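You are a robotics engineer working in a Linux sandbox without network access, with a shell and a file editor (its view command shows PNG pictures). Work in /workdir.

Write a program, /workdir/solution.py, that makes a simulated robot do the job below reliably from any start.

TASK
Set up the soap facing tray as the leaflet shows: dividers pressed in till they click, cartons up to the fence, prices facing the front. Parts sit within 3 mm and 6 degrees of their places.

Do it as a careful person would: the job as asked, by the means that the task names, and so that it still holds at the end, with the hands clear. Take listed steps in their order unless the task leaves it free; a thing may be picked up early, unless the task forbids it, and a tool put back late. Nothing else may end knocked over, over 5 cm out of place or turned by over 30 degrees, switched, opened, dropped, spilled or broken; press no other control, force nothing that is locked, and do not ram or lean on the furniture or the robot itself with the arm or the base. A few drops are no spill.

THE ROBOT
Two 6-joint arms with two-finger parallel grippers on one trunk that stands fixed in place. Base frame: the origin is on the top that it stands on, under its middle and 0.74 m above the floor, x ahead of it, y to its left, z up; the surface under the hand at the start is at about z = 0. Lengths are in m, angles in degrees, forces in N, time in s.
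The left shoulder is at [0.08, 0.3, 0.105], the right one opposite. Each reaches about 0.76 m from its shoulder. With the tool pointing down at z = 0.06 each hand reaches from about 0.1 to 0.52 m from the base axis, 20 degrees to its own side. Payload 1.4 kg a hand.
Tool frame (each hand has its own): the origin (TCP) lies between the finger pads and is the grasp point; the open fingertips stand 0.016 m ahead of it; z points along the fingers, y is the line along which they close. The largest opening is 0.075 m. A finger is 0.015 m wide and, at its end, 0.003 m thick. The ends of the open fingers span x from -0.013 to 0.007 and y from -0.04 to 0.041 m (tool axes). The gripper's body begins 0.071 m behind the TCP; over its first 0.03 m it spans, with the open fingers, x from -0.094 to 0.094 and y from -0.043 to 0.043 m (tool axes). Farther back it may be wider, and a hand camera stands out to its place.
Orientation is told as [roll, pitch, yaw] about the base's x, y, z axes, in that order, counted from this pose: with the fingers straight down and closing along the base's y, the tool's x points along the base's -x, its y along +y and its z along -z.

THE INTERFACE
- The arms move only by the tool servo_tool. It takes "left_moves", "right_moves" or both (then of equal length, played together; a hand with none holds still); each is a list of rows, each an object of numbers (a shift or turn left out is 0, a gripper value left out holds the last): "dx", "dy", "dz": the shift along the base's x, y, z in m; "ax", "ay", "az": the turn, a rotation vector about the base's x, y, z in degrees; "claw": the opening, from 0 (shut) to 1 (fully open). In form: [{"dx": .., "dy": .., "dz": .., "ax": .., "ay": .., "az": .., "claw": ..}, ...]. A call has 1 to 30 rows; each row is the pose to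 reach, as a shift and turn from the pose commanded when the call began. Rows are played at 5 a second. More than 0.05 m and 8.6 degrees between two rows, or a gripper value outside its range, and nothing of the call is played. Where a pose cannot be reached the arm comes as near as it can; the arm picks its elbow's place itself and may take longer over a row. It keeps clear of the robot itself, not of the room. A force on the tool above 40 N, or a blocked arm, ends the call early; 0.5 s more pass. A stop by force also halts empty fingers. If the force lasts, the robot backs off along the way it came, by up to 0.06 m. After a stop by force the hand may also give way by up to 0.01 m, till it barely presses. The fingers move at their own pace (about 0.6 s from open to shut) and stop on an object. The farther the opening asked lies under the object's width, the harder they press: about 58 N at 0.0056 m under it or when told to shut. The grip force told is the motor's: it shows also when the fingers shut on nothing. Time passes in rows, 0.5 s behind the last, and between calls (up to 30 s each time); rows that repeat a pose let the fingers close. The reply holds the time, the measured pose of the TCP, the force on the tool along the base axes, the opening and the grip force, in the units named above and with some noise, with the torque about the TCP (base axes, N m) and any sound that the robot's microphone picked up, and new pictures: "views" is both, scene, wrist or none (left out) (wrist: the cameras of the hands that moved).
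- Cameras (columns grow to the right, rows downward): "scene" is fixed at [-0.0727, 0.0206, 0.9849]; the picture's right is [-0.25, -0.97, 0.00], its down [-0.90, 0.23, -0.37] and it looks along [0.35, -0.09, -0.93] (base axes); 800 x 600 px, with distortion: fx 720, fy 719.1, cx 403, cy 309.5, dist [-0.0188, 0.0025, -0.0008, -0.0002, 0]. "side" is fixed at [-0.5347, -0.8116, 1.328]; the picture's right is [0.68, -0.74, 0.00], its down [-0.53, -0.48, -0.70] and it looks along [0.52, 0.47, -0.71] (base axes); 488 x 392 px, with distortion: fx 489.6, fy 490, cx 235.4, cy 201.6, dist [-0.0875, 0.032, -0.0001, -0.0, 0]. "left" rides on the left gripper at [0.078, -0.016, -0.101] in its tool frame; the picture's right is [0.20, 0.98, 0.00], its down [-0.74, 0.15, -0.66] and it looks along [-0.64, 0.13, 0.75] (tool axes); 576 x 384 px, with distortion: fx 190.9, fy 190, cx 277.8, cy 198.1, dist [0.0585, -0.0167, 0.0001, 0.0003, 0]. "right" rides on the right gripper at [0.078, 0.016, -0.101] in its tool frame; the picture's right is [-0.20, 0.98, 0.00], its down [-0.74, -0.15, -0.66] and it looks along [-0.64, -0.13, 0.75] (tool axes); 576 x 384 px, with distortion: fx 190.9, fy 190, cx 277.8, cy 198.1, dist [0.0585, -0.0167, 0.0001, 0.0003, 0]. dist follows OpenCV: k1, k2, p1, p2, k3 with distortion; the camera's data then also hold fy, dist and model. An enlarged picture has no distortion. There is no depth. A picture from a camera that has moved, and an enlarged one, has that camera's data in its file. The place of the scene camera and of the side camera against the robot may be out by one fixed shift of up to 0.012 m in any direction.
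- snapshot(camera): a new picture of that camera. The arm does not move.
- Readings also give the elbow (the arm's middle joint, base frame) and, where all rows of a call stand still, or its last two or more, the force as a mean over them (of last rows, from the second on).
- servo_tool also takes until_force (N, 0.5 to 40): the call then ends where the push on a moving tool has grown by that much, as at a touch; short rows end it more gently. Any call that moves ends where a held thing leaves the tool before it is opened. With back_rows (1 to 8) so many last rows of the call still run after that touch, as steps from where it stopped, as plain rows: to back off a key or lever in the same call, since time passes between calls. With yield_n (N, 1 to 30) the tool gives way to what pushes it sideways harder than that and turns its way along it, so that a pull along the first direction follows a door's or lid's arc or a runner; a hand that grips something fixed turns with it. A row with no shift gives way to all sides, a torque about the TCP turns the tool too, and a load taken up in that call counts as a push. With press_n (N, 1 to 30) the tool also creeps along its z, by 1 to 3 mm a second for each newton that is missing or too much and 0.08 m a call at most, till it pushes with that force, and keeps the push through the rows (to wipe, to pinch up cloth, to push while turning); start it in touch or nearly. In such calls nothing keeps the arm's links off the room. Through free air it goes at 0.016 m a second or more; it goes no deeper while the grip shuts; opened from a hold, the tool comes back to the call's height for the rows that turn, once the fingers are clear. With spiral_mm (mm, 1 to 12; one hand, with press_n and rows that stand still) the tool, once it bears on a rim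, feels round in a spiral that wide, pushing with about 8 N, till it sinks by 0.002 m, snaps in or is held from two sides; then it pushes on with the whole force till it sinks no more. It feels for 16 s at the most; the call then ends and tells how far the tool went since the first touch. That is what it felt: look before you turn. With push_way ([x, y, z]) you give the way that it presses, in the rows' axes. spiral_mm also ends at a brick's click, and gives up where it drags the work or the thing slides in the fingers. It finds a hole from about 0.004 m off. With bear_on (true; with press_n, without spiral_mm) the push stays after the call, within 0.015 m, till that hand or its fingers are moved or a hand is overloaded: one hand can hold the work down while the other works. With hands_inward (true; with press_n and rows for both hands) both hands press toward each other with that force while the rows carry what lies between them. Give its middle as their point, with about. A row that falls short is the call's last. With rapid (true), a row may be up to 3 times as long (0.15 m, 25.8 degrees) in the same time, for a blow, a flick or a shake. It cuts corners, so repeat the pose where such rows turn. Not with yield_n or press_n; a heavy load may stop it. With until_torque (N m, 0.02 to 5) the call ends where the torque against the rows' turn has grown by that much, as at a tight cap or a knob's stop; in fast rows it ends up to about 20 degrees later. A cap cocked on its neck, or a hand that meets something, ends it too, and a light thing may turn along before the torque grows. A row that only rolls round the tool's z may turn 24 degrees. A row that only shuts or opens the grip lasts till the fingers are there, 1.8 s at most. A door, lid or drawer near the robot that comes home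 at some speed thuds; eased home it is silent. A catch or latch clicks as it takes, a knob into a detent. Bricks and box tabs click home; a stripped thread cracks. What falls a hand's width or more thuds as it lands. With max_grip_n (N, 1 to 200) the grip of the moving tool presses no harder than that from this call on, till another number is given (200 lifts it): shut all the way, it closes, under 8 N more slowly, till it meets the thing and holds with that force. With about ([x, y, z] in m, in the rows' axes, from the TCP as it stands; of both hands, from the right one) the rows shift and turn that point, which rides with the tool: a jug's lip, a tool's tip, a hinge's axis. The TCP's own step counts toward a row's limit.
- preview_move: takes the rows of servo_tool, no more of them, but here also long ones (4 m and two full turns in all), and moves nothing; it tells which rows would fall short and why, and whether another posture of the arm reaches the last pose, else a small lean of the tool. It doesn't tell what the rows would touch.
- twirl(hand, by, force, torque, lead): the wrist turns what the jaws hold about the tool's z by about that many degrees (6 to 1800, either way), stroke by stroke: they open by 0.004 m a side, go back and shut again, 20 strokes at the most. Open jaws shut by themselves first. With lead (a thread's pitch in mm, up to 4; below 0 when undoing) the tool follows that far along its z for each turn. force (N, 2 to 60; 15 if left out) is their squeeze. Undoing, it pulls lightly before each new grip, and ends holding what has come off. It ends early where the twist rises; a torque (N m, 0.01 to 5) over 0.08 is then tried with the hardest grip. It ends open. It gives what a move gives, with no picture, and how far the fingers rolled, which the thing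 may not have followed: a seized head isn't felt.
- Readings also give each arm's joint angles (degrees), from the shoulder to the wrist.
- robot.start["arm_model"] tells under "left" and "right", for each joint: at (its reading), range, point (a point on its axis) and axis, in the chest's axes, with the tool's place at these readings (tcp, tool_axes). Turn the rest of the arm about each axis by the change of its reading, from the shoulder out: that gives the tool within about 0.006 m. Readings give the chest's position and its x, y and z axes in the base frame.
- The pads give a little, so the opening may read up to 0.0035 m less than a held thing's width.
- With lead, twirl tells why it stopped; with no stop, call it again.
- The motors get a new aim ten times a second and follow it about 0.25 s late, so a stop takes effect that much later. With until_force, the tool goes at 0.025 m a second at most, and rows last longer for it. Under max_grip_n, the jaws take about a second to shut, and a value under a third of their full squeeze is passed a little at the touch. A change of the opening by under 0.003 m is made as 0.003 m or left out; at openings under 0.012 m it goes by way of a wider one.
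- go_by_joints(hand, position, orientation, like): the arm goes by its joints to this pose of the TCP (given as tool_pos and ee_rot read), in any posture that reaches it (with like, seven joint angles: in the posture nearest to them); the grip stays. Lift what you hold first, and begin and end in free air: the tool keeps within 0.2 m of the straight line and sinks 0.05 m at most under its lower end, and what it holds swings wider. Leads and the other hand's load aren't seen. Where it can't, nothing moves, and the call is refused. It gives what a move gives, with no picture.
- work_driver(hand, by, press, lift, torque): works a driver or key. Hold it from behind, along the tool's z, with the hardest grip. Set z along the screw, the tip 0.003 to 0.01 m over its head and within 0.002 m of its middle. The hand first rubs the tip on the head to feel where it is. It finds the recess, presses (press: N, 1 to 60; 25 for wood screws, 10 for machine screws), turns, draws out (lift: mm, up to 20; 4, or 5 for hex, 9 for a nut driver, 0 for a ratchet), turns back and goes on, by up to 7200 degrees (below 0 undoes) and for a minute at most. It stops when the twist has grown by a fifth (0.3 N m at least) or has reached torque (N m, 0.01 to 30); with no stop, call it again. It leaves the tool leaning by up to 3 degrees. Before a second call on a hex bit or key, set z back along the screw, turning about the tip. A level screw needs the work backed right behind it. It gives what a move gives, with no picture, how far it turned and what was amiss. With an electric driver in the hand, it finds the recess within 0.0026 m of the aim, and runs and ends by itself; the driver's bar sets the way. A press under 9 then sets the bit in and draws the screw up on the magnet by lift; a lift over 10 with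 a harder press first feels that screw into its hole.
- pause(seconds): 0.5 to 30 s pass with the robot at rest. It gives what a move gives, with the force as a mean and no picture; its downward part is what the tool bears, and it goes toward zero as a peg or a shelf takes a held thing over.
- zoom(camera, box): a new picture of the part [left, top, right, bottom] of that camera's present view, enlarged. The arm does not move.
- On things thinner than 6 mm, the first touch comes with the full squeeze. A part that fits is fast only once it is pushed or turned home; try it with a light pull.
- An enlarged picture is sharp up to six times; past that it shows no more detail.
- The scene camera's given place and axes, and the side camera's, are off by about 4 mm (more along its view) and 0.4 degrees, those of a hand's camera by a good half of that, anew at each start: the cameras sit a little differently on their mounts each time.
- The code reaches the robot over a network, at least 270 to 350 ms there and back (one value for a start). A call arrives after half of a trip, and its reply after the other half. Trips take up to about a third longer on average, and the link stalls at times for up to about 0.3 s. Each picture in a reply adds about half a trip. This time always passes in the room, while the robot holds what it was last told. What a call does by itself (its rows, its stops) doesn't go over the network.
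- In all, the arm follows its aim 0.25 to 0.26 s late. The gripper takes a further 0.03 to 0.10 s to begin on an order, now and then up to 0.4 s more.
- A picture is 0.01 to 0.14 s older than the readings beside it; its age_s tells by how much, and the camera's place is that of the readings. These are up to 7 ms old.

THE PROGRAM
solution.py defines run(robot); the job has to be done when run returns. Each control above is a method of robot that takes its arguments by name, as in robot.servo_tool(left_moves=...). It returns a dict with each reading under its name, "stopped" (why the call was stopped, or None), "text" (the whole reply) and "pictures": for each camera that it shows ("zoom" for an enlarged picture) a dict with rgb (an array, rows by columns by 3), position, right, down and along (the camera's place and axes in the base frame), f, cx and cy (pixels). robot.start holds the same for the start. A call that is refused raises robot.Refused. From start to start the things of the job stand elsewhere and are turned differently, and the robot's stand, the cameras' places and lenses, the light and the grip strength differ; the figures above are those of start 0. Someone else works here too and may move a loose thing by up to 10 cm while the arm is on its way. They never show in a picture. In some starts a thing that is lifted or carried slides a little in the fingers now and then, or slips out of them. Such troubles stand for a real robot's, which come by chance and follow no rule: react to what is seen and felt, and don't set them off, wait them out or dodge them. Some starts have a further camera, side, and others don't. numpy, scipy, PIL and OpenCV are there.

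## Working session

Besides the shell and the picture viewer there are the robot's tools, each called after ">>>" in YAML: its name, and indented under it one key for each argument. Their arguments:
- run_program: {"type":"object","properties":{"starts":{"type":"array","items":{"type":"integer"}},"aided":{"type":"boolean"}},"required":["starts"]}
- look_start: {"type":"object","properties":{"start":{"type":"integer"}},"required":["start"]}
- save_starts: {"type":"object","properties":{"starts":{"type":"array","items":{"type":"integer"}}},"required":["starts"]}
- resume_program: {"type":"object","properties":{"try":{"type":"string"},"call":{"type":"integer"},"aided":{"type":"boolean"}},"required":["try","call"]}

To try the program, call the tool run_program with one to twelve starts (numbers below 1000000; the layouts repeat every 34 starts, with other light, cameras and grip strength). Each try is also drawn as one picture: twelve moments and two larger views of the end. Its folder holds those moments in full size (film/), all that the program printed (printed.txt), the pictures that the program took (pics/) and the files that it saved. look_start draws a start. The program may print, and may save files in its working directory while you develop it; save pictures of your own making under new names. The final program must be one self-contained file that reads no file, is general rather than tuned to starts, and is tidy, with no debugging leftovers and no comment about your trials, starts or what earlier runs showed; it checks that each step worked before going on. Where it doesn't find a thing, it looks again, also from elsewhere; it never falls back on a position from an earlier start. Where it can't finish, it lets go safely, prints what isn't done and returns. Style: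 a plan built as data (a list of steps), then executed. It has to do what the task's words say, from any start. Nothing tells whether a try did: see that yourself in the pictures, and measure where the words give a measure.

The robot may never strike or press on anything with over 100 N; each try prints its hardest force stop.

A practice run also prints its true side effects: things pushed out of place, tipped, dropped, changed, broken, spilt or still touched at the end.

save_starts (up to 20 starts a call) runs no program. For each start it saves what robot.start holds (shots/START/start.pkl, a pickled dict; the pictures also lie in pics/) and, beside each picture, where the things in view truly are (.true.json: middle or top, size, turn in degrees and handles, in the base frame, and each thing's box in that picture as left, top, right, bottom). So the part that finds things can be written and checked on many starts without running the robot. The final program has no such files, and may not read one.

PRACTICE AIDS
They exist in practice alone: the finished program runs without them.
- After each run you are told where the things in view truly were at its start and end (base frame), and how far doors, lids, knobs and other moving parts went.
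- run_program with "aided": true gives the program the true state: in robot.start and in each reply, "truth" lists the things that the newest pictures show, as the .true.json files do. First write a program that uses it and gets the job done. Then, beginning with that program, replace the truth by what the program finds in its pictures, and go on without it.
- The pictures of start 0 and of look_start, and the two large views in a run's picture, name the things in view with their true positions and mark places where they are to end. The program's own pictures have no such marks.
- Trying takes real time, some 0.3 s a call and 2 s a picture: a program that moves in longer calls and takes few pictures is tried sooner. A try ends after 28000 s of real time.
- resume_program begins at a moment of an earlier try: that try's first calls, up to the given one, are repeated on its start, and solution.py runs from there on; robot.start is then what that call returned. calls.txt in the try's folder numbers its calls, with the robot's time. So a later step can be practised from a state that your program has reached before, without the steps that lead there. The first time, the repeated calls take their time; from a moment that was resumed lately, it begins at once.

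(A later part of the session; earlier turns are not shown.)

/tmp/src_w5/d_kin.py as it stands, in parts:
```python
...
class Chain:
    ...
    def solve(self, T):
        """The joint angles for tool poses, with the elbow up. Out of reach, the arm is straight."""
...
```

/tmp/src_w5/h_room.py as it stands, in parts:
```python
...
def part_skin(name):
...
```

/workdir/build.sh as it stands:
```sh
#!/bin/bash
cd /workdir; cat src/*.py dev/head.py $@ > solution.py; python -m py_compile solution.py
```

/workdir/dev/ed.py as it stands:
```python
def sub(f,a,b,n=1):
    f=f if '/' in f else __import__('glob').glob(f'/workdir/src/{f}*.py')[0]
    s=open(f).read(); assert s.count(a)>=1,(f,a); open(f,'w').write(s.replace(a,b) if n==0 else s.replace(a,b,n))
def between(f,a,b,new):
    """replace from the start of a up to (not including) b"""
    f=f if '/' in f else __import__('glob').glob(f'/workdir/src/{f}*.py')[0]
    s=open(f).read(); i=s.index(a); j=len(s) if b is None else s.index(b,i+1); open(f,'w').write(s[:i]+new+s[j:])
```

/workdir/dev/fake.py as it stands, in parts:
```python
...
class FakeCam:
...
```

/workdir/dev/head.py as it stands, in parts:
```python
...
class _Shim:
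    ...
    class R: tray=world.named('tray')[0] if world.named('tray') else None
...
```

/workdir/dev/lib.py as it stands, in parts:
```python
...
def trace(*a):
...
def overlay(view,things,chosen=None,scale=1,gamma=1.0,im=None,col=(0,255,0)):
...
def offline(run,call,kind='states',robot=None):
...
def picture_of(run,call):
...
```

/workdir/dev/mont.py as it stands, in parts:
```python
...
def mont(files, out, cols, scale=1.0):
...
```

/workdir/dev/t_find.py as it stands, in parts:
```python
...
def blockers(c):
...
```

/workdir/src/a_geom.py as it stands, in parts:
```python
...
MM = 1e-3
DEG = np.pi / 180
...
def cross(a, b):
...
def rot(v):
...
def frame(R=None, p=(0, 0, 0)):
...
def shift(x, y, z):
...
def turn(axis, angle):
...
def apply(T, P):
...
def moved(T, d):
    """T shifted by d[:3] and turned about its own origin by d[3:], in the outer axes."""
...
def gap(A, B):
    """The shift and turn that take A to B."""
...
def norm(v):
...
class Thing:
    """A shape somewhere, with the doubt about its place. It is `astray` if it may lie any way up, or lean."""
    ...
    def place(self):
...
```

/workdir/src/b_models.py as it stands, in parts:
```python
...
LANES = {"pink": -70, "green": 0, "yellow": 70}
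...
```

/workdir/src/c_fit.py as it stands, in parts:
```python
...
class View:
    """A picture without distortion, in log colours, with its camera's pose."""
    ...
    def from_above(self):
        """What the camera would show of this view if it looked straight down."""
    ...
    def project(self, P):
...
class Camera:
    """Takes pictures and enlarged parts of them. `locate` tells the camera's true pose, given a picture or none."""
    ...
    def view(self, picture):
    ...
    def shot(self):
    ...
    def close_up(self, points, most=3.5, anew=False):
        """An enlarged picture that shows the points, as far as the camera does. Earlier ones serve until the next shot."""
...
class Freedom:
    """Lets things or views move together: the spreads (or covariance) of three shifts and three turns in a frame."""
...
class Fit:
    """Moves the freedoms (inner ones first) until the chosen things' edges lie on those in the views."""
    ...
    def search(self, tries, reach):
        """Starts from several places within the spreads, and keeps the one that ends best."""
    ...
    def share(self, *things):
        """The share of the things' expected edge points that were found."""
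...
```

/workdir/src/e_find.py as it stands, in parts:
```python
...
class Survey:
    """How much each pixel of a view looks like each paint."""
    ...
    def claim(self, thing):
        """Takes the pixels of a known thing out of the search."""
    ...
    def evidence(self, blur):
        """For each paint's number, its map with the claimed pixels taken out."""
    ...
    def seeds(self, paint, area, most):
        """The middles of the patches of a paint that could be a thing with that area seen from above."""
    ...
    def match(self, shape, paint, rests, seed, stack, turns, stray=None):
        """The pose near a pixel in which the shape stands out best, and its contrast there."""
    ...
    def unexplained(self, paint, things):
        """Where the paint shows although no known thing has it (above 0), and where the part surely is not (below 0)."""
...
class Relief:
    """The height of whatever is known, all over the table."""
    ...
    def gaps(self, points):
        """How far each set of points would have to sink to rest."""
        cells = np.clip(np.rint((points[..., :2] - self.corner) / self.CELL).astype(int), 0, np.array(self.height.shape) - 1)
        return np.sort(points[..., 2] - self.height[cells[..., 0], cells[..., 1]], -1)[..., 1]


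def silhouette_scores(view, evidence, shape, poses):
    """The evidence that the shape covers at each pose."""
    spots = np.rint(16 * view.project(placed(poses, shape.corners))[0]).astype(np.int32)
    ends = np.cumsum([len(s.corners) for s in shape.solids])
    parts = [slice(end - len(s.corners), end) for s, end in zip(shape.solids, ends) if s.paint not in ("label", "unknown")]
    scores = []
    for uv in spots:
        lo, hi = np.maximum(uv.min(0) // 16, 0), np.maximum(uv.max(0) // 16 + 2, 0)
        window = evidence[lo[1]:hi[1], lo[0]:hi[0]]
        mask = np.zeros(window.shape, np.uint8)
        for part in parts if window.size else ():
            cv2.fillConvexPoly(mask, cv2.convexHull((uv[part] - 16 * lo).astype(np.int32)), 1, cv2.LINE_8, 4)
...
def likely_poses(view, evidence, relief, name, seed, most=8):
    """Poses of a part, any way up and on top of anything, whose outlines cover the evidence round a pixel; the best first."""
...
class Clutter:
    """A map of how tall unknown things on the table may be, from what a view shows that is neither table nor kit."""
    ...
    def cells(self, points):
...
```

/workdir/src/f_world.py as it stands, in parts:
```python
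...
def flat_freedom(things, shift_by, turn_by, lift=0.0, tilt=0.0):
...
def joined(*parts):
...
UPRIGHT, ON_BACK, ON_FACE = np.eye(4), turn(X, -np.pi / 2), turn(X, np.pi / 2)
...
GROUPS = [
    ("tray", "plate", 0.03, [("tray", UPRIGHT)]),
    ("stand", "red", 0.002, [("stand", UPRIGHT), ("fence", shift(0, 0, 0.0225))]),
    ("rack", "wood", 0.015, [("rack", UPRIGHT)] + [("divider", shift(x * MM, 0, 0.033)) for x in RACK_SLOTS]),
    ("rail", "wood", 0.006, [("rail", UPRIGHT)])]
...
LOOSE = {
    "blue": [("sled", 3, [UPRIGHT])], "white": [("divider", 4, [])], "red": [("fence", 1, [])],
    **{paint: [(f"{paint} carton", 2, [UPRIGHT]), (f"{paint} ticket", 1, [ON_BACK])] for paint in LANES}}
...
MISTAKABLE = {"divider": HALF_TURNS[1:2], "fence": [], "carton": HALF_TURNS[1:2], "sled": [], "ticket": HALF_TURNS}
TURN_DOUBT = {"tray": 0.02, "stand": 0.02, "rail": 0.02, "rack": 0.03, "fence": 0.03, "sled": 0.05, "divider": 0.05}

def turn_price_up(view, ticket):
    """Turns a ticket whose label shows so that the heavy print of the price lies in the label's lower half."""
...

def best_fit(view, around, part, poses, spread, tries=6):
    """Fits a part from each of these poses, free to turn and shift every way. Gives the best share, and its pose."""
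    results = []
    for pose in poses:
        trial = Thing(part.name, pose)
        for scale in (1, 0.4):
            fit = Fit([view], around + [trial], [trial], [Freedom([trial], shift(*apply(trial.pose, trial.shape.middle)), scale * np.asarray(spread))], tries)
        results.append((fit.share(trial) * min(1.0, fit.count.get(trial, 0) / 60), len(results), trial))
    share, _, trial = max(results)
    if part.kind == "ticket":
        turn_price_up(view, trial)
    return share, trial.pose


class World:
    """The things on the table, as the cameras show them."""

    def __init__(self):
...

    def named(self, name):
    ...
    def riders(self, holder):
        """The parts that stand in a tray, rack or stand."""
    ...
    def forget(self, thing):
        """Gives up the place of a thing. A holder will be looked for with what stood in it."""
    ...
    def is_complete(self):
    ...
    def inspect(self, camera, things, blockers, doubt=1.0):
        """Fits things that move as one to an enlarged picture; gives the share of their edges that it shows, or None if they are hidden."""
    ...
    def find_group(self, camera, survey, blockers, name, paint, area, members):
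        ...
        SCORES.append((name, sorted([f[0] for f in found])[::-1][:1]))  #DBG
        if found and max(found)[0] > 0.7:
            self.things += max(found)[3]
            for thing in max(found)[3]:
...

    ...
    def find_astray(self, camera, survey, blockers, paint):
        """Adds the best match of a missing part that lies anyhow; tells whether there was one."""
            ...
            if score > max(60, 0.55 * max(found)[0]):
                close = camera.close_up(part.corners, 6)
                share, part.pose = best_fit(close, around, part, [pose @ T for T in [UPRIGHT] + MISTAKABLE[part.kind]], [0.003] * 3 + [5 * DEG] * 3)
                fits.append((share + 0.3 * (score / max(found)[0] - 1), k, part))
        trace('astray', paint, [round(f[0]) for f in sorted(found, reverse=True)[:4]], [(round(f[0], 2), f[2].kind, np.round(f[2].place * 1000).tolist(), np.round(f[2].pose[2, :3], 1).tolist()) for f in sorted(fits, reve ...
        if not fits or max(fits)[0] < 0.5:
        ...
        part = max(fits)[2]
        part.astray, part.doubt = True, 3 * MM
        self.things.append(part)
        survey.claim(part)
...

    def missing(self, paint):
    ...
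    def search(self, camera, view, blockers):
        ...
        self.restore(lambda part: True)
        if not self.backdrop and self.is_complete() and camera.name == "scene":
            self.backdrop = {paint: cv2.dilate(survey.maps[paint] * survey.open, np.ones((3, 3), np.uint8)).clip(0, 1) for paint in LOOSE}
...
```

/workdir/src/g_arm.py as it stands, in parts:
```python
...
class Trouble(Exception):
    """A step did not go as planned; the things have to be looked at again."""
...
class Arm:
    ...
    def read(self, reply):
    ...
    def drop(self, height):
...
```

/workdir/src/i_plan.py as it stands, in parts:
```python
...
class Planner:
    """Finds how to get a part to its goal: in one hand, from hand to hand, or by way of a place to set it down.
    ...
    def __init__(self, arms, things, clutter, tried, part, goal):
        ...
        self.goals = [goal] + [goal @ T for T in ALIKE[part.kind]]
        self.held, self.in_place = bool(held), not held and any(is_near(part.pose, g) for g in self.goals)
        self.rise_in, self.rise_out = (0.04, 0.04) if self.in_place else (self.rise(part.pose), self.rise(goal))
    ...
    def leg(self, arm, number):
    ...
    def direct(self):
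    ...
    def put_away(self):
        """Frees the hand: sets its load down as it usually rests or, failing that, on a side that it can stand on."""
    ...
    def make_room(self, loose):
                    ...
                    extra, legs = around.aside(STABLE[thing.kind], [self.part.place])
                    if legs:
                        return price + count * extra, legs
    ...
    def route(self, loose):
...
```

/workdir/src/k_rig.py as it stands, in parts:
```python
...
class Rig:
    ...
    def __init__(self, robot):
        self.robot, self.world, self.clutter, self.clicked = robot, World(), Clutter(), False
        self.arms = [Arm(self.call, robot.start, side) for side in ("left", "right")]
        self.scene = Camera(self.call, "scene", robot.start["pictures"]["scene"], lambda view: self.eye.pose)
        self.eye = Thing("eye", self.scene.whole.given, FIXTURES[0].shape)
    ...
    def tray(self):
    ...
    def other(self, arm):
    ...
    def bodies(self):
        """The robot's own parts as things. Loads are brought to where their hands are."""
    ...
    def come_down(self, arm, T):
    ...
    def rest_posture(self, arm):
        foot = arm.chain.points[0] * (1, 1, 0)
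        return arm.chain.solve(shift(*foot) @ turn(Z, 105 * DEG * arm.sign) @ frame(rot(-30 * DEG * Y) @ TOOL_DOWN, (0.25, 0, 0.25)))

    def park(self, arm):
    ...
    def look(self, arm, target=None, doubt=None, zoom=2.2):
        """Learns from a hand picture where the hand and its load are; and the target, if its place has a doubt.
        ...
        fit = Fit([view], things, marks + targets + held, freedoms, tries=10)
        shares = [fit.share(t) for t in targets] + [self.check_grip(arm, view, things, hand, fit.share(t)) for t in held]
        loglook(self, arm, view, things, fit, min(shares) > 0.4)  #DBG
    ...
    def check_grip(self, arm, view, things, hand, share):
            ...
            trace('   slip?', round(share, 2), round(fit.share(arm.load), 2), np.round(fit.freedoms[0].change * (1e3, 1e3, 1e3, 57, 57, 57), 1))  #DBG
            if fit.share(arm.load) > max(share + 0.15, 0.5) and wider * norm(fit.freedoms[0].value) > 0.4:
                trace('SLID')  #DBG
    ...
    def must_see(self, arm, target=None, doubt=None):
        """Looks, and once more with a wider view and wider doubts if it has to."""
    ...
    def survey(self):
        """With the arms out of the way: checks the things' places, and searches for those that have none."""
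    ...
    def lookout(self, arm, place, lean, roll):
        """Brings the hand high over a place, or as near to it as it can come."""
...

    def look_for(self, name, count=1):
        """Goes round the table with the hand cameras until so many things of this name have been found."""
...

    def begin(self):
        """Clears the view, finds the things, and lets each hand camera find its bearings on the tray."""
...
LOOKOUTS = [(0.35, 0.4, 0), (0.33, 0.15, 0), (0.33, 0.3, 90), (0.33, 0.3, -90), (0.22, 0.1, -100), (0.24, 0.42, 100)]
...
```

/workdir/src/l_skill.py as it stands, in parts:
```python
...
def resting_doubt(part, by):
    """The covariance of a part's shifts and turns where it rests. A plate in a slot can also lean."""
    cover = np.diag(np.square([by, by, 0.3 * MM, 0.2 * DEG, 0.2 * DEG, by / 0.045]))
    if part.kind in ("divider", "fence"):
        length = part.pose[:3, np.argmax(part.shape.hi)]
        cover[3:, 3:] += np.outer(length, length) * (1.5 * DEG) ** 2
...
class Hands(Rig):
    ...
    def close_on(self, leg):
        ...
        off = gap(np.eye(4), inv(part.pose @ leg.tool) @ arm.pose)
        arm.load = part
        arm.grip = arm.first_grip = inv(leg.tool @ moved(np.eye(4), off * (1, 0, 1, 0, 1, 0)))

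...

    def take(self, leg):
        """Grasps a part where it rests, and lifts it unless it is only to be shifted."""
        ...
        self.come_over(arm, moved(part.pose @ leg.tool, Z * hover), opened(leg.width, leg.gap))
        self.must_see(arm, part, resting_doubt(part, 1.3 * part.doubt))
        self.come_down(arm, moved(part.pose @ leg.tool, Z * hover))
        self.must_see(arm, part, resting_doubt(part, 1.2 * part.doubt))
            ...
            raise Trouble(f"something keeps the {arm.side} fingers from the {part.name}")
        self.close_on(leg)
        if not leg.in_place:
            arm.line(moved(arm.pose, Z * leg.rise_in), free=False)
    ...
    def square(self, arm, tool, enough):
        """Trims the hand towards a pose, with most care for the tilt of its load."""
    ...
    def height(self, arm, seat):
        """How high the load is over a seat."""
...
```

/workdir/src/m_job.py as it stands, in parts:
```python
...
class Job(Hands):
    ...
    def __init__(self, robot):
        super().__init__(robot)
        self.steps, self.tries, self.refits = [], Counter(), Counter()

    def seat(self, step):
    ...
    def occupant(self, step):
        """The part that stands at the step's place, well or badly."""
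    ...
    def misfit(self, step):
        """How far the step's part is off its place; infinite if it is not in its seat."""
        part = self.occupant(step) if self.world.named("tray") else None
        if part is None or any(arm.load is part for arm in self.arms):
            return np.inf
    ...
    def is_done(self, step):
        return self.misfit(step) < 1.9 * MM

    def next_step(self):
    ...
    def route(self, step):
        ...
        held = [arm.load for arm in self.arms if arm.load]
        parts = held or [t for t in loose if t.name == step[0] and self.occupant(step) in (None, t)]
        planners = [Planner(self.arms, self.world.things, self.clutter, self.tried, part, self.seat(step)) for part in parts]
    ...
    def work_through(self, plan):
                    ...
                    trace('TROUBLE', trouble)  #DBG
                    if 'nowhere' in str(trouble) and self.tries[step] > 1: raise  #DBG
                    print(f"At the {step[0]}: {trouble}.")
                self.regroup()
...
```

View /workdir/v/a.png

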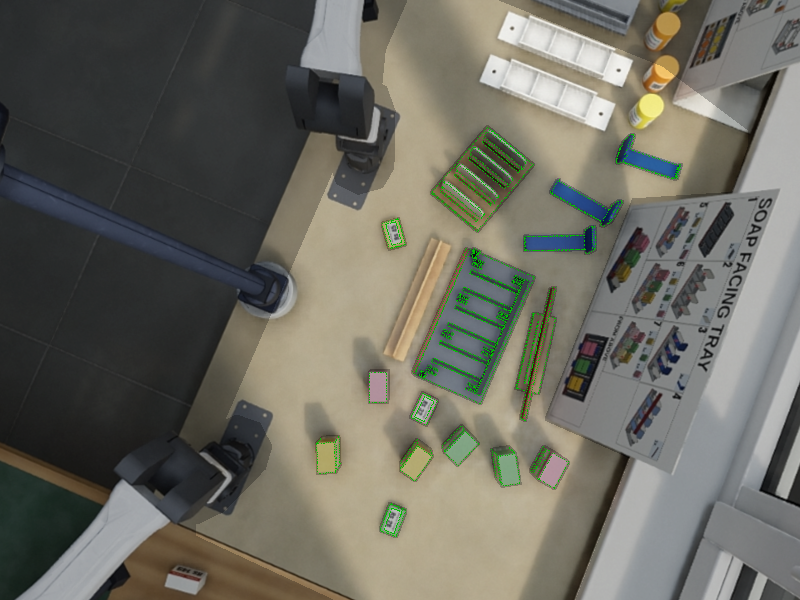

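```bash
cd /workdir/dev; export OMP_NUM_THREADS=1; cat > /tmp/t.py <<'E'
import sys; sys.path.insert(0,'/workdir/dev')
from fake import *
exec(open('/workdir/dev/t_find.py').read().split('out=[]')[0].split('\n',1)[1])
c=FakeCam(2); given=View(c.scene).given
cam=Camera(lambda n,**a:getattr(c,n)(**a),'scene',c.scene,lambda v:given)
v=cam.shot(); B=blockers(c); W=World(); S=Survey(v,B)
for g in GROUPS[:3]: W.find_group(cam,S,B,*g)
name,paint,area,members=GROUPS[3]
shape,stack=joined(*members),S.evidence(1.0); ims=[]
for seed in S.seeds(paint,area,6):
    pose,agree=S.match(shape,paint,[UPRIGHT],seed,stack,np.arange(-np.pi,0,6*DEG))
    t=Thing('rail',pose); print(seed,round(agree,2),np.round(t.place,3))
    if agree>.15:
        fit=Fit([v],W.things+[t]+B,[t],[flat_freedom([t],.005,.04)],8); print('  ',fit.share(t),W.inspect(cam,[t],B))
        z=cam.close_up(t.corners); ims.append(overlay(z,W.things+[t]+B,[t]))
ims.append(cv2.cvtColor((S.maps['wood']*255).clip(0,255).astype(np.uint8),cv2.COLOR_GRAY2BGR))
mont(ims[:1]+ims[-1:],'/workdir/v/a.png',2,.8)
E
python /tmp/t.py a b
```

```text
[430. 271.] 0.58 [ 0.26  0.09 -0.  ]
   0.3333333333333333 0.078125
[413. 314.] 0.58 [ 0.26  0.09 -0.  ]
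   0.3333333333333333 0.078125
[655.  85.] 0.14 [ 0.52  0.6  -0.  ]
[326. 599.] 0.43 [ 0.37 -0.52 -0.  ]
   0.023809523809523808 0.012738853503184714
[327. 455.] 0.07 [ 0.15 -0.23 -0.  ]
[415. 460.] 0.07 [ 0.4 -0.1 -0. ]
```

View /workdir/v/a.png

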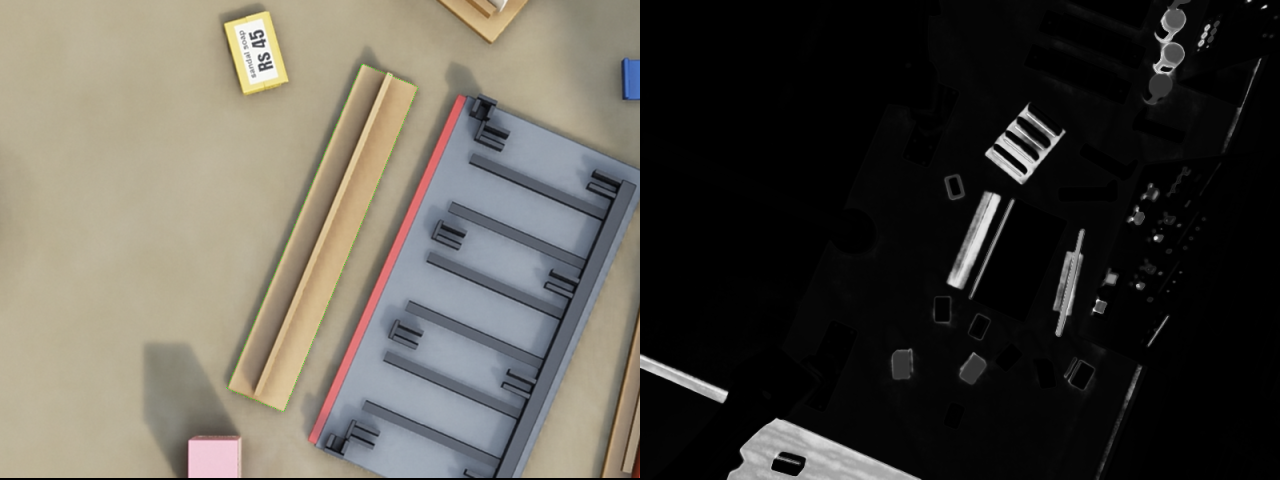

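```bash
cd /workdir; export OMP_NUM_THREADS=1; python - <<'E'
import sys; sys.path.insert(0,'dev')
from ed import *
sub('f_',"if found and max(found)[0] > 0.7:","if found and max(found)[0] > (0.55 if name == \"rail\" else 0.7):")
E
ls runs/015_start8/states | sort -n | tr '\n' ' '; grep -nE 'snapshot|zoom' runs/015_start8/texts.txt | awk '{print $1,$2,$3,$4}' | awk -F: '{print $2,$3}' | awk '$1>765 && $1<1000' | grep scene | cut -c1-40 | tr '\n' ';'; grep -E '=====|TROUBLE|thud|FORGET|STOP' runs/015_start8/trace.txt | tail -22 | cut -c1-170
```

```text
start.pkl 33.pkl 73.pkl 93.pkl 139.pkl 166.pkl 196.pkl 227.pkl 273.pkl 408.pkl 442.pkl 474.pkl 550.pkl 613.pkl 678.pkl 716.pkl 752.pkl 768.pkl 779.pkl 814.pkl 875.pkl 910.pkl 933.pkl 971.pkl 986.pkl 1035.pkl 1086.pkl 1134.pkl 1183.pkl 1232.pkl 1282.pkl 1331.pkl 1381.pkl 1430.pkl 1480.pkl 767 snapshot {'camera'  'scene'};768 zoom {'camera'  'scene',;776 snapshot {'camera'  'scene'};777 zoom {'camera'  'scene',;778 zoom {'camera'  'scene',;779 zoom {'camera'  'scene',;813 snapshot {'camera'  'scene'};814 zoom {'camera'  'scene',;874 snapshot {'camera'  'scene'};875 zoom {'camera'  'scene',;909 snapshot {'camera'  'scene'};910 zoom {'camera'  'scene',;932 snapshot {'camera'  'scene'};933 zoom {'camera'  'scene',;969 snapshot {'camera'  'scene'};970 zoom {'camera'  'scene',;971 zoom {'camera'  'scene',;984 snapshot {'camera'  'scene'};985 zoom {'camera'  'scene',;986 zoom {'camera'  'scene',;[986] ===== ('sled', (70, -21, 37)) 3 1736
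[1031] TROUBLE the sled is nowhere in sight
[1035] ===== ('sled', (70, -21, 37)) 4 1909
[1082] TROUBLE the sled is nowhere in sight
[1086] ===== ('sled', (70, -21, 37)) 5 2012
[1130] TROUBLE the sled is nowhere in sight
[1134] ===== ('sled', (70, -21, 37)) 6 2127
[1179] TROUBLE the sled is nowhere in sight
[1183] ===== ('sled', (70, -21, 37)) 7 2246
[1228] TROUBLE the sled is nowhere in sight
[1232] ===== ('sled', (70, -21, 37)) 8 2352
[1278] TROUBLE the sled is nowhere in sight
[1282] FORGET yellow carton
[1282] ===== ('sled', (70, -21, 37)) 9 2455
[1327] TROUBLE the sled is nowhere in sight
[1331] ===== ('sled', (70, -21, 37)) 10 2585
[1377] TROUBLE the sled is nowhere in sight
[1381] ===== ('sled', (70, -21, 37)) 11 2736
[1426] TROUBLE the sled is nowhere in sight
[1430] ===== ('sled', (70, -21, 37)) 12 2851
[1476] TROUBLE the sled is nowhere in sight
[1480] ===== ('sled', (70, -21, 37)) 13 2968
```

```bash
cd /workdir/dev; export OMP_NUM_THREADS=1; cat >> fake.py <<'E'
class Replay(FakeCam):
    """the scene snapshot of a run at a call, with the zooms that followed it"""
    class Refused(Exception): pass
    def __init__(s,run,call):
        L={int(l.split()[0]):l for l in open(f'/workdir/runs/{run}/texts.txt')}
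        s.scene=picture_of(run,call); s.zooms=0
        v=View(s.scene); s.k=k=3.5; s.big=cv2.resize(v.rgb,None,fx=k,fy=k,interpolation=cv2.INTER_CUBIC); s.f=v.f*k; s.c=(v.c+.5)*k-.5
        while ' zoom ' in L.get(call+1,'') and 'scene' in L[call+1][:60]:
            call+=1; t=View(picture_of(run,call)); r=s.f/t.f; M=np.array([[r,0,s.c[0]-r*t.c[0]],[0,r,s.c[1]-r*t.c[1]]])
            w=cv2.warpAffine(t.rgb,M,s.big.shape[1::-1],flags=cv2.INTER_CUBIC); m=np.zeros(t.rgb.shape[:2],np.uint8); m[10:-10,10:-10]=1
            m=cv2.warpAffine(m,M,s.big.shape[1::-1],flags=cv2.INTER_NEAREST)>0; s.big[m]=w[m]
    def snapshot(s,camera): return {**FakeCam.snapshot(s,camera),'text':''}
    def zoom(s,camera,box): return {**FakeCam.zoom(s,camera,box),'text':''}
E
cat > t_survey.py <<'E'
"""t_survey.py 'run state call [forget name ...]'"""
from fake import *
run,state,call,*lost=sys.argv[1].split(); R=Replay(run,int(call)); J=offline(run,int(state),robot=R)
for a in J.arms: a.load=None
for k in lost:
    n,x,y=k.split(','); J.world.forget(min(J.world.named(n.replace('_',' ')),key=lambda t:norm(t.place[:2]-(float(x),float(y)))))
if not J.world.backdrop:
    first=min(int(l.split()[0]) for l in open(f'/workdir/runs/{run}/texts.txt') if 'snapshot' in l[:20] and 'scene' in l[:60])
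    K=offline(run,min(int(os.path.basename(f)[:-4]) for f in glob.glob(f'/workdir/runs/{run}/states/[0-9]*.pkl')),robot=Replay(run,first))
    K.world.search(K.scene,K.scene.shot(),K.bodies()); J.world.backdrop=K.world.backdrop
t0=time.time(); J.survey(); print(round(time.time()-t0,1),'s',R.zooms,'zooms')
ims=[]
for t in J.world.things:
    if t.astray:
        print(t.name,np.round(t.place,4),np.round(t.pose[2,:3],2))
        v=J.scene.close_up(t.corners,6); ims.append(overlay(v,J.world.things,[t]))
v=J.scene.close_up(J.tray.corners); ims.append(overlay(v,J.world.things,[t for t in J.world.things if t.name!='tray']))
mont(ims,'/workdir/v/a.png',2,.7)
E
grep -E '^\[(76[0-9]|77[0-9])\]' ../runs/015_start8/trace.txt | grep -v trim | cut -c1-200
```

```text
[760] closed 0.0498 0.05
[762] STOPPED stopped in row 5 (right hand): the held thing left the tool; the commanded pose is now the measured one
[762] TROUBLE the right arm was stopped: stopped in row 5 (right hand): the held thing left the tool; the commanded pose is now the measured one
[767]    review pink ticket 0.27 78 [0.  0.1]
[768]    inspect pink ticket 0.77 [-0.1 -0.   0.  -0.   0.  -2.6]
[768]    review green ticket 0.26 77 [0.2 0.5]
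[768]    inspect green ticket 0.76 [-0.1 -0.1 -0.  -0.   0.  -0.7]
[768]    review yellow ticket 0.44 88 [-0.6  0.7]
[768]    inspect yellow ticket 0.72 [ 0.  -0.   0.   0.   0.   4.6]
[768] ===== ('yellow carton', (70, -28.1, 50)) 2 1358
[768] route 1.6 yellow carton [-0.008 -0.538  0.225] [('right', [[1.0, 0.0, 0.0], [0.0, -0.34, -0.94], [0.0, 0.0, 0.03]])] last 
[771]    slip? 0.05 0.04 [ 0.  -0.  -0.2 -0.   0.6 -0. ]
[771]    slip? 0.05 0.01 [-7.5 -0.7 -5.1  0.4  6.7 -0.4]
[771] look r FAILED sle:0.18/39 div:0.62/70 div:0.92/65 sle:0.89/73 tra:0.65/218 car:0.05/118 hand [-1.6  0.2  0.2  0.   0.3 -0.2] grip [ 0.1  0.4  0.2 -0.1  0.  -0.1] 
[772]    slip? 0.04 0.05 [-2.  -0.1 -2.1  0.  -0.8 -0. ]
[772]    slip? 0.04 0.14 [ 12.    0.5   2.   -0.3 -10.7  -0. ]
[772] look r FAILED tic:0.98/159 sle:0.69/54 car:0.72/94 div:0.61/46 tra:0.73/280 car:0.04/89 hand [-1.2  0.3 -0.4  0.   0.2 -0.1] grip [-0.   0.4 -0.   0.  -0.  -0. ] 
[772] TROUBLE the right camera does not show the yellow carton and the tray as expected
[777]    inspect tray 0.81 [ 0.  -0.   0.   0.   0.   0.4]
[777]    review pink ticket 0.27 78 [0.2 0.7]
[777]    inspect pink ticket 0.78 [-0.1  0.1 -0.   0.   0.   0.6]
[777]    review green ticket 0.26 77 [0.3 0.6]
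[777]    inspect green ticket 0.78 [ 0.   0.1 -0.   0.   0.   0.8]
[777]    review yellow ticket 0.44 88 [-0.5  0.3]
[777]    inspect yellow ticket 0.72 [-0.1  0.1  0.   0.   0.  -5.6]
[777] yellow [('carton', 0.91), ('carton', 0.87), ('carton', 0.61), ('carton', 0.49)]
[779]     [('carton', 0.72, 0.59), ('carton', 0.65, 0.68)]
[779] yellow [('carton', 1.35), ('carton', 1.35), ('carton', 0.91), ('carton', 0.87)]
[779]     [('carton', 1.36, 0.73), ('carton', 1.36, 0.73)]
[779] ===== ('yellow carton', (70, -28.1, 50)) 3 1378
[779] route 0.8 yellow carton [ 0.287 -0.211  0.036] [('right', [[0.0, 1.0, 0.0], [0.34, 0.0, -0.94], [-0.0, 0.0, 0.03]])] last 
```

```bash
cd /workdir/dev; export OMP_NUM_THREADS=1; python t_survey.py '015_start8 768 776 yellow_carton,0,-0.5' 2>&1 | cut -c1-260
```

```text
   seated tray 0.82 [-0.  -0.   0.4] 
   seated fence 0.88 [-0.3 -1.8 -5.7] 
   seated sled 0.8 [ 0.3  0.1 -2.4] 
   seated sled 0.56 [0.5 0.2 3.3] 
   seated sled 0.77 [0.1 0.2 5.6] 
   seated pink carton 0.83 [-0.4 -0.3  5.7] 
   seated pink ticket 0.79 [-0.1  0.1  1.5] 
   seated green ticket 0.76 [-0.1  0.1 -2.7] 
   seated green carton 0.95 [ 0.   0.4 -2.1] 
   seated yellow ticket 0.75 [-0.1 -0.1 -4.6] 
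astray yellow [1951, 1947, 1928, 1924] [(np.float64(0.9), 'carton', [565.0, -211.0, 8.0], [-0.0, 1.0, -0.0]), (np.float64(0.9), 'carton', [564.0, -211.0, 11.0], [-0.0, 1.0, -0.0]), (np.float64(0.9), 'carton', [565.0, -211.0, 8.0], [0.0, -1.0, -0.0])]
2.9 s 2 zooms
yellow carton [ 0.57 -0.21  0.01] [-0.01  1.   -0.04]
```

View /workdir/v/a.png

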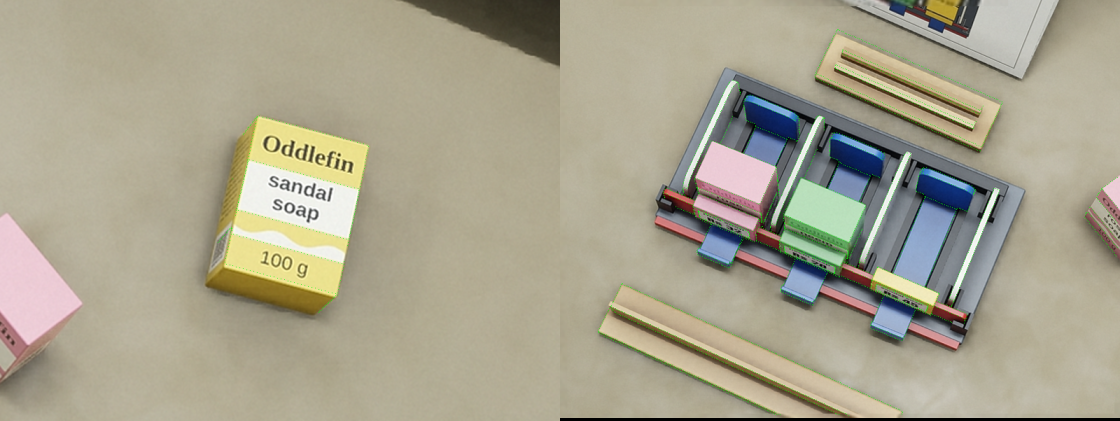

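```bash
cd /workdir; export OMP_NUM_THREADS=1; python - <<'E'
import sys; sys.path.insert(0,'dev')
from ed import *
sub('e_',"""        return np.sort(points[..., 2] - self.height[cells[..., 0], cells[..., 1]], -1)[..., 1]
""","""        return np.sort(points[..., 2] - self.height[cells[..., 0], cells[..., 1]], -1)[..., 1]

    def settle(self, part, eye):
        \"\"\"Moves a part along the line of sight until it rests. One that nearly lies flat on the table is laid flat; tells if so.\"\"\"
        middle, faces = apply(part.pose, part.shape.middle), ConvexHull(part.shape.corners - part.shape.middle).equations
        faces = faces[faces[:, :3] @ part.pose[2, :3] < -np.cos(7 * DEG)]
        flat = len(faces) > 0 and self.gaps(apply(part.pose, part_skin(part.name)) * (1, 1, 0)) == 0
        tip = rot(cross(part.pose[:3, :3] @ faces[faces[:, 3].argmax(), :3], -Z)) if flat else np.eye(3)
        pose = shift(*middle) @ frame(tip) @ shift(*-middle) @ part.pose
        sink = self.gaps(apply(pose, part_skin(part.name)))
        flat = flat and abs(sink) < 0.012
        part.pose = moved(pose if flat else part.pose, (eye - middle) * np.clip(sink, -0.012, 0.012) / (eye - middle)[2] * (-1 if flat else -0.5))
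        return flat
""")
between('f_',"def best_fit(","class World:",'''def best_fit(view, around, part, spread):
    """Fits a part, free to shift and turn, in each way round that it might be mistaken for. Gives the best share of its edges."""
    results = []
    for flip in [UPRIGHT] + MISTAKABLE[part.kind]:
        trial = Thing(part.name, part.pose @ flip)
        for scale in (1, 0.4):
            fit = Fit([view], around + [trial], [trial], [Freedom([trial], shift(*apply(trial.pose, trial.shape.middle)), scale * spread)], 6)
        share = fit.share(trial) * min(1.0, fit.count.get(trial, 0) / 60)
        results.append((share + 0.02 * (flip is UPRIGHT) + 0.03 * (trial.pose[2, 2] > 0.9), len(results), trial.pose))
    trace('   flips', part.name, np.round([r[0] for r in results], 2))  #DBG
    share, _, part.pose = max(results)
    if part.kind == "ticket":
        turn_price_up(view, part)
    return share


''')
sub('f_',"""TURN_DOUBT =""","""ASTRAY_DOUBT = np.array([3 * MM] * 3 + [5 * DEG] * 3)
TURN_DOUBT =""")
sub('f_',"""                close = camera.close_up(part.corners, 6)
                share, part.pose = best_fit(close, around, part, [pose @ T for T in [UPRIGHT] + MISTAKABLE[part.kind]], [0.003] * 3 + [5 * DEG] * 3)
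""","""                share = best_fit(camera.close_up(part.corners, 6), around, part, ASTRAY_DOUBT)
""")
sub('f_',"""        part.astray, part.doubt = True, 3 * MM
""","""        relief.settle(part, view.pose[:3, 3])
        part.astray, part.doubt = True, 3 * MM
""")
sub('f_',"[(round(f[0], 2), f[2].kind","[(round(float(f[0]), 2), f[2].kind")
sub('f_',"if not self.backdrop and self.is_complete() and camera.name == \"scene\":","if not self.backdrop and not any(self.missing(paint) for paint in LOOSE) and camera.name == \"scene\":")
# rig
sub('k_',"""        shares = [fit.share(t) for t in targets] + [self.check_grip""","""        shares = [best_fit(view, [t for t in things if t is not target], target, ASTRAY_DOUBT) if t.astray else fit.share(t) for t in targets]
        shares += [self.check_grip""")
sub('k_',"""if fit.share(arm.load) > max(share + 0.15, 0.5) and""","""if fit.share(arm.load) > max(share + 0.15, 0.55) and""")
sub('k_',"""        foot = arm.chain.points[0] * (1, 1, 0)
        return arm.chain.solve(shift(*foot) @ turn(Z, 105 * DEG * arm.sign) @""","""        \"\"\"Out of the scene camera's way; but a load stays over the table.\"\"\"
        foot, swing = arm.chain.points[0] * (1, 1, 0), (30 if arm.load else 105) * DEG * arm.sign
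        return arm.chain.solve(shift(*foot) @ turn(Z, swing) @""")
between('k_',"    def look_for(self","    def begin(self",'''    def search_below(self, arm):
        known = list(self.world.things)
        self.world.search(arm.camera, arm.camera.shot().from_above(), self.bodies())
        for thing in set(self.world.things) - set(known):
            thing.doubt = 5 * MM

    def look_for(self, name, count=1):
        """Goes round the table with the hand cameras until so many things of this name have been found; twice at the most."""
        for (x, y, roll), arm in product(LOOKOUTS, self.arms):
            if len(self.world.named(name)) < count and self.in_vain[name] < 2:
                self.park(self.other(arm))
                self.lookout(arm, np.array([x, y * arm.sign, 0.2]), 18, roll * arm.sign)
                self.search_below(arm)
        if len(self.world.named(name)) < count:
            self.in_vain[name] += 1
            raise Trouble(f"the {name} is nowhere in sight")

''')
sub('k_',"""World(), Clutter(), False
""","""World(), Clutter(), False
        self.in_vain = Counter()
""")
# skills
sub('l_',"""A plate in a slot can also lean.\"\"\"
""","""A plate in a slot can also lean.\"\"\"
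    if part.astray:
        return np.diag(np.square(ASTRAY_DOUBT * by / (4 * MM)))
""")
sub('l_',"""        arm.load = part
        arm.grip =""","""        arm.load, part.astray = part, False
        arm.grip =""")
sub('l_',"""    def take(self, leg):""",'''    def make_out(self, arm, part):
        """Looks at a part from high above. One that lies otherwise than was thought needs a new plan."""
        thought = part.pose
        if part.astray and not self.look(arm, part, resting_doubt(part, 1.3 * part.doubt), zoom=3):
            self.world.forget(part)
            self.search_below(arm)
            raise Trouble(f"the {part.name} does not lie as it seemed to")
        if part.astray:
            part.astray = not Relief([t for t in self.world.things if t is not part]).settle(part, arm.pose[:3, 3])
            part.doubt = 2 * MM
        self.must_see(arm, part, resting_doubt(part, 1.3 * part.doubt))
        trace('made out', part.astray, np.round(gap(thought, part.pose) * 1000, 1))  #DBG
        if norm(gap(thought, part.pose)[3:]) > 12 * DEG:
            raise Trouble(f"the {part.name} lies another way than it seemed to")

    def take(self, leg):''')
sub('l_',"""        self.must_see(arm, part, resting_doubt(part, 1.3 * part.doubt))
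        self.come_down(""","""        self.make_out(arm, part)
        self.come_down(""")
sub('l_',"""        self.close_on(leg)
        if not leg.in_place:""","""        if leg.depth < 0.005:
            arm.drop(0.003)
        self.close_on(leg)
        if not leg.in_place:""")
sub('i_',"bool(held), not held and any(","bool(held), not held and not part.astray and any(")
# job
sub('m_',"if part is None or any(arm.load is part for arm in self.arms):","if part is None or part.astray or any(arm.load is part for arm in self.arms):")
sub('m_',"""        return self.misfit(step) < 1.9 * MM
""","""        \"\"\"A part has to come well within its tolerance; after that it is left alone unless it gets near the limit.\"\"\"
        self.done[step] = self.misfit(step) < (2.5 if self.done.get(step) else 1.8) * MM
        return self.done[step]
""")
sub('m_',"self.steps, self.tries, self.refits = [], Counter(), Counter()","self.steps, self.done, self.tries, self.refits = [], {}, Counter(), Counter()")
between('m_',"        parts = held or","            if legs:",'''        fallen = [t for t in self.world.riders(self.tray) if t.astray and t in loose]
        parts = held or fallen + [t for t in loose if t.name == step[0] and self.occupant(step) in (None, t) and t not in fallen]
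        planners = [Planner(self.arms, self.world.things, self.clutter, self.tried, part, self.seat(step)) for part in parts]
        for planner in sorted(planners, key=lambda p: (p.part not in fallen, p.direct[0], norm(p.part.place - self.seat(step)[:3, 3]))):
            price, legs = planner.route(loose) if planner.part.name == step[0] else planner.put_away()
''')
sub('m_',"""\"\"\"The legs that bring the step nearer to being done.\"\"\"""","""\"\"\"The legs that bring the step nearer to being done. What has fallen on the tray goes first.\"\"\"""")
sub('m_',"""                    if 'nowhere' in str(trouble) and self.tries[step] > 1: raise  #DBG
""","")
E
./build.sh; cd dev; python t_survey.py '015_start8 768 776 yellow_carton,0,-0.5' 2>&1 | grep -v -e seated -e flips| cut -c1-260; grep -E '^\[(9[3-8][0-9])\]' ../runs/015_start8/trace.txt | grep -E '===|TROUBLE|FORG|STOP|thud|route' | cut -c1-200
```

```text
astray yellow [1951, 1947, 1928, 1924] [(0.92, 'carton', [565.0, -211.0, 8.0], [-0.0, 1.0, -0.0]), (0.92, 'carton', [564.0, -211.0, 11.0], [-0.0, 1.0, -0.0]), (0.9, 'carton', [565.0, -211.0, 8.0], [0.0, -1.0, -0.0])]
3.3 s 2 zooms
yellow carton [ 0.56 -0.21  0.02] [-0.  1. -0.]
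[933] ===== ('yellow carton', (70, 2.9, 50)) 2 1629
[933] route 0.9 yellow carton [ 0.175 -0.088  0.036] [('left', [[1.0, 0.0, 0.0], [0.0, -0.5, -0.87], [0.0, 0.0, 0.03]])] last 
[962] TROUBLE the yellow carton does not go between its guides
[970] FORGET yellow carton
[971] ===== ('yellow ticket', (70, -49.4, 40)) 2 1708
[971] route 1.8 yellow carton [-0.005  0.551  0.213] [('left', [[1.0, 0.0, 0.0], [0.0, -0.5, -0.86], [-0.0, 0.0, 0.03]])] [0.37  0.45  0.036] 
[985] FORGET sled
[986] ===== ('sled', (70, -21, 37)) 3 1736
```

```bash
cd /workdir/dev; export OMP_NUM_THREADS=1; cat > /tmp/t.py <<'E'
import sys; sys.path.insert(0,'/workdir/dev')
from fake import *
J=offline('015_start8',933)
for t in J.world.things: print(t.name,np.round(t.place,3))
E
python /tmp/t.py a b | grep yellow; python t_survey.py '015_start8 933 984 yellow_carton,0.175,-0.088' 2>&1 | grep -v -e flips| cut -c1-260
```

```text
yellow carton [0.37 0.02 0.05]
yellow ticket [0.34 0.02 0.04]
yellow carton [ 0.17 -0.09  0.04]
   seated tray 0.72 [0.  0.  0.1] 
   seated fence 0.93 [-0.9 -1.9 -4.6] 
   seated sled 0.9 [0.4 0.1 0.8] 
   seated sled 0.49 [  1.1   0.6 -19. ] 
   seated sled 0.94 [0.3 0.1 1.5] 
   seated pink carton 0.83 [-2.2 -0.6 -6.8] 
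   seated pink carton 0.81 [-2.5 -0.1  3.3] 
   seated pink ticket 0.75 [-0.   0.   0.1] 
   seated green carton 0.98 [-0.3  0.8  6. ] 
   seated green ticket 0.8 [-0.4  0.1  9.9] 
   seated green carton 0.97 [-0.4  0.3 16.3] 
   seated yellow carton 0.45 [-5.1 -4.3 -7.1] 
   inspect yellow carton 0.44 [-5.1 -4.3 -3.1] 
FORGET yellow carton
   seated yellow ticket 0.61 [ 0.1 -1.1 -2.7] 
astray yellow [1557, 1526, 1469, 1465] [(0.47, 'carton', [370.0, 449.0, 32.0], [0.0, -0.0, -1.0]), (0.46, 'carton', [370.0, 449.0, 32.0], [0.0, -0.0, -1.0]), (0.45, 'carton', [370.0, 449.0, 32.0], [-0.0, 0.0, -1.0])]
RESTORE yellow carton
2.9 s 3 zooms
```

View /workdir/v/a.png

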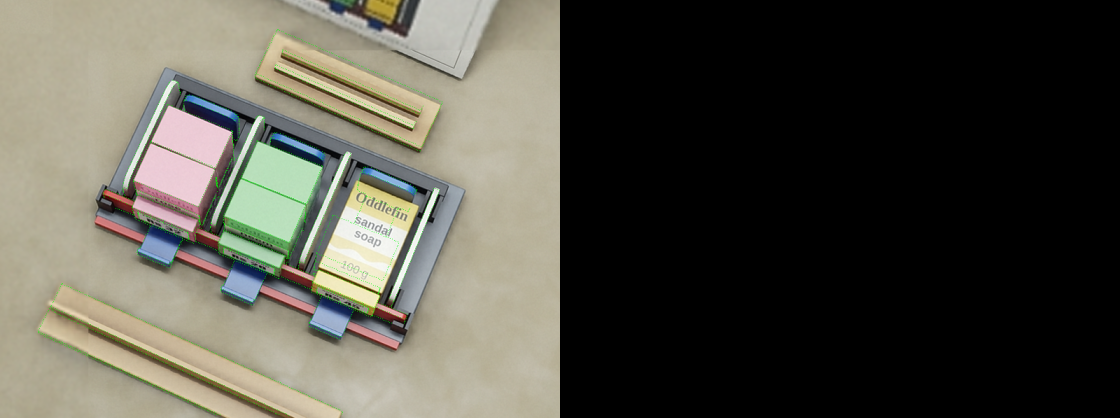

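```bash
cd /workdir/dev; export OMP_NUM_THREADS=1; cat > /tmp/t.py <<'E'
import sys; sys.path.insert(0,'/workdir/dev')
from fake import *
R=Replay('015_start8',984); J=offline('015_start8',933,robot=R); W=J.world
W.things=[t for t in W.things if t.name!='yellow carton']
v=J.scene.shot(); B=J.bodies(); S=Survey(v,B+W.things)
seen,against=S.unexplained('yellow',W.things+B)
u=v.project(J.tray.place)[0].astype(int); sl=(slice(u[1]-90,u[1]+90),slice(u[0]-110,u[0]+110))
g=lambda a:cv2.resize(cv2.cvtColor((a[sl]*255).clip(0,255).astype(np.uint8),cv2.COLOR_GRAY2BGR),None,fx=2,fy=2,interpolation=cv2.INTER_NEAREST)
mont([cv2.resize(v.rgb[sl][...,::-1],None,fx=2,fy=2),g(S.maps['yellow']),g(seen),g(S.maps['white']),g(against),g(S.maps['table'])],'/workdir/v/a.png',3,1)
E
python /tmp/t.py a b
```

```text
(no output)
```

View /workdir/v/a.png

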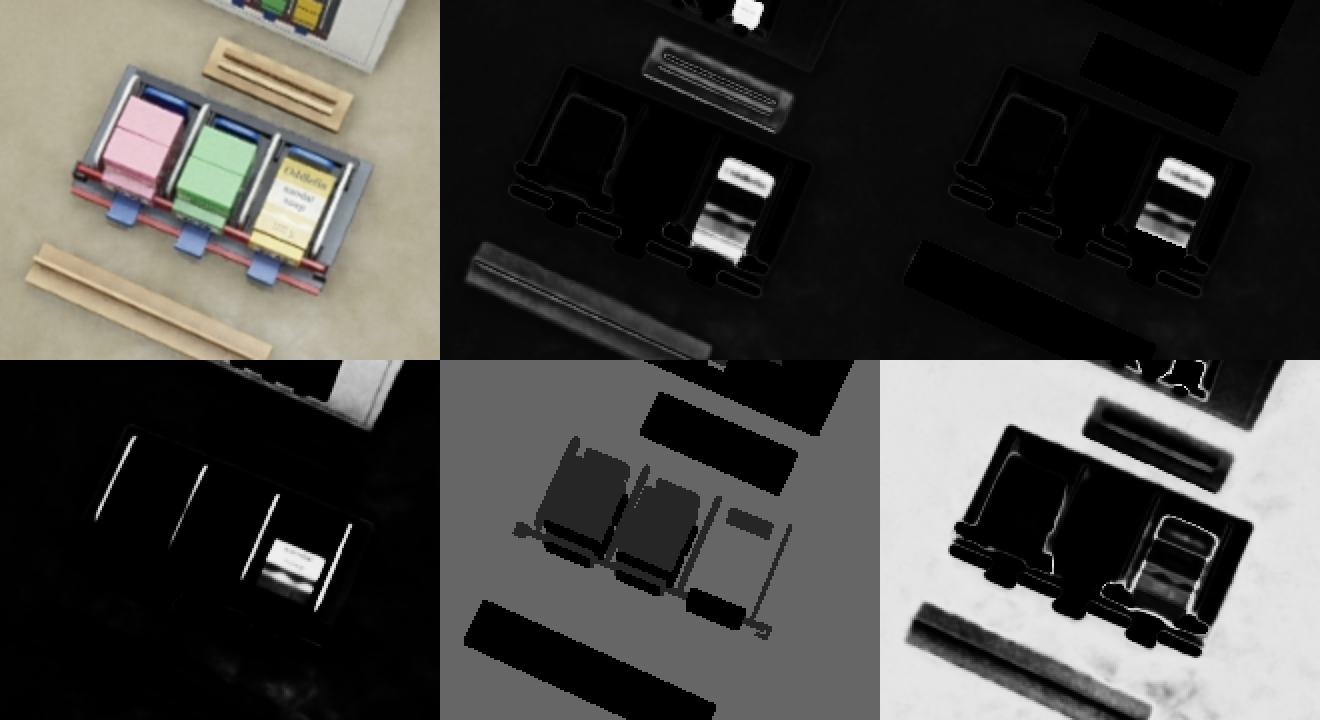

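```bash
cd /workdir; export OMP_NUM_THREADS=1; python - <<'E'
import sys; sys.path.insert(0,'dev')
from ed import *
between('f_',"    def find_astray(","    def missing(",'''    def find_astray(self, camera, survey, blockers, paint):
        """Adds a missing part that lies anyhow, if a patch of its paint turns out to be one; tells whether one did."""
        view, around, relief = survey.view, self.things + blockers, Relief(self.things)
        seen, against = survey.unexplained(paint, around)
        if self.backdrop and camera.name == "scene":
            seen = seen * (1 - self.backdrop[paint])
        size = 0.001 * view.f / view.pose[2, 3]
        if paint in LANES:
            near = cv2.dilate(cv2.GaussianBlur(seen, (0, 0), 2 * size), np.ones((int(40 * size) | 1,) * 2, np.uint8))
            seen = np.minimum(seen + near * survey.unexplained("white", around)[0], 1)
            seen = cv2.morphologyEx(seen, cv2.MORPH_CLOSE, np.ones((int(12 * size) | 1,) * 2, np.uint8))
        dense = cv2.GaussianBlur(seen, (0, 0), (12 if paint in LANES else 25) * size)
        for _ in range(3):
            _, peak, _, seed = cv2.minMaxLoc(dense)
            cv2.circle(dense, seed, int(60 * size), 0, -1)
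            found = sorted(((score / size ** 2, Thing(name, pose)) for name, _ in self.missing(paint) if peak > 0.06
                            for score, pose in likely_poses(view, seen - against, relief, name, seed)), key=lambda f: -f[0])
            fits = [(best_fit(camera.close_up(part.corners, 6), around, part, ASTRAY_DOUBT) + 0.3 * (score / found[0][0] - 1), k, part)
                    for k, (score, part) in enumerate(found[:10]) if score > max(60, 0.55 * found[0][0])]
            trace('astray', paint, seed, round(peak, 2), [round(f[0]) for f in found[:4]], [(round(float(f[0]), 2), f[2].kind, np.round(f[2].place * 1000).tolist(), np.round(f[2].pose[2, :3], 1).tolist()) for f in sorted(fits, reverse=True)[:3]])  #DBG
            if fits and max(fits)[0] > 0.5:
                part = max(fits)[2]
                relief.settle(part, view.pose[:3, 3])
                part.astray, part.doubt = True, 3 * MM
                self.things.append(part)
                survey.claim(part)
                return True
        return False

''')
E
./build.sh; cd dev;  python t_survey.py '015_start8 933 984 yellow_carton,0.175,-0.088' 2>&1 | grep -v -e flips -e seated| cut -c1-260
```

```text
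   inspect yellow carton 0.44 [-5.1 -4.3 -3.1] 
FORGET yellow carton
astray yellow (223, 194) 0.87 [1531, 1500, 1439, 1439] [(0.47, 'carton', [370.0, 449.0, 32.0], [0.0, -0.0, -1.0]), (0.46, 'carton', [370.0, 449.0, 32.0], [0.0, -0.0, -1.0]), (0.25, 'carton', [369.0, 450.0, 41.0], [-0.4, 0.7, 0.6])]
astray yellow (444, 273) 0.79 [1239, 1234, 1223, 1219] [(0.73, 'carton', [392.0, 20.0, 25.0], [-0.0, 1.0, 0.1]), (0.5, 'carton', [371.0, 17.0, 94.0], [-0.9, 0.4, -0.3]), (0.48, 'carton', [375.0, 18.0, 82.0], [-0.9, -0.4, 0.3])]
   inspect yellow carton 0.45 [ -4.4  -4.2 -12.5] 
astray yellow (223, 194) 0.87 [1531, 1500, 1439, 1439] [(0.47, 'carton', [370.0, 449.0, 32.0], [0.0, -0.0, -1.0]), (0.46, 'carton', [370.0, 449.0, 32.0], [0.0, -0.0, -1.0]), (0.25, 'carton', [369.0, 450.0, 41.0], [-0.4, 0.7, 0.6])]
astray yellow (196, 175) 0.21 [1506, 1370, 1331, 1311] [(0.47, 'carton', [371.0, 450.0, 31.0], [0.0, -0.0, 1.0]), (0.44, 'carton', [370.0, 449.0, 31.0], [0.0, -0.0, -1.0]), (0.23, 'carton', [378.0, 442.0, 38.0], [-1.0, 0.1, 0.0])]
astray yellow (172, 105) 0.11 [] []
RESTORE yellow carton
6.1 s 3 zooms
yellow carton [0.39 0.02 0.03] [-0.01  0.99  0.14]
```

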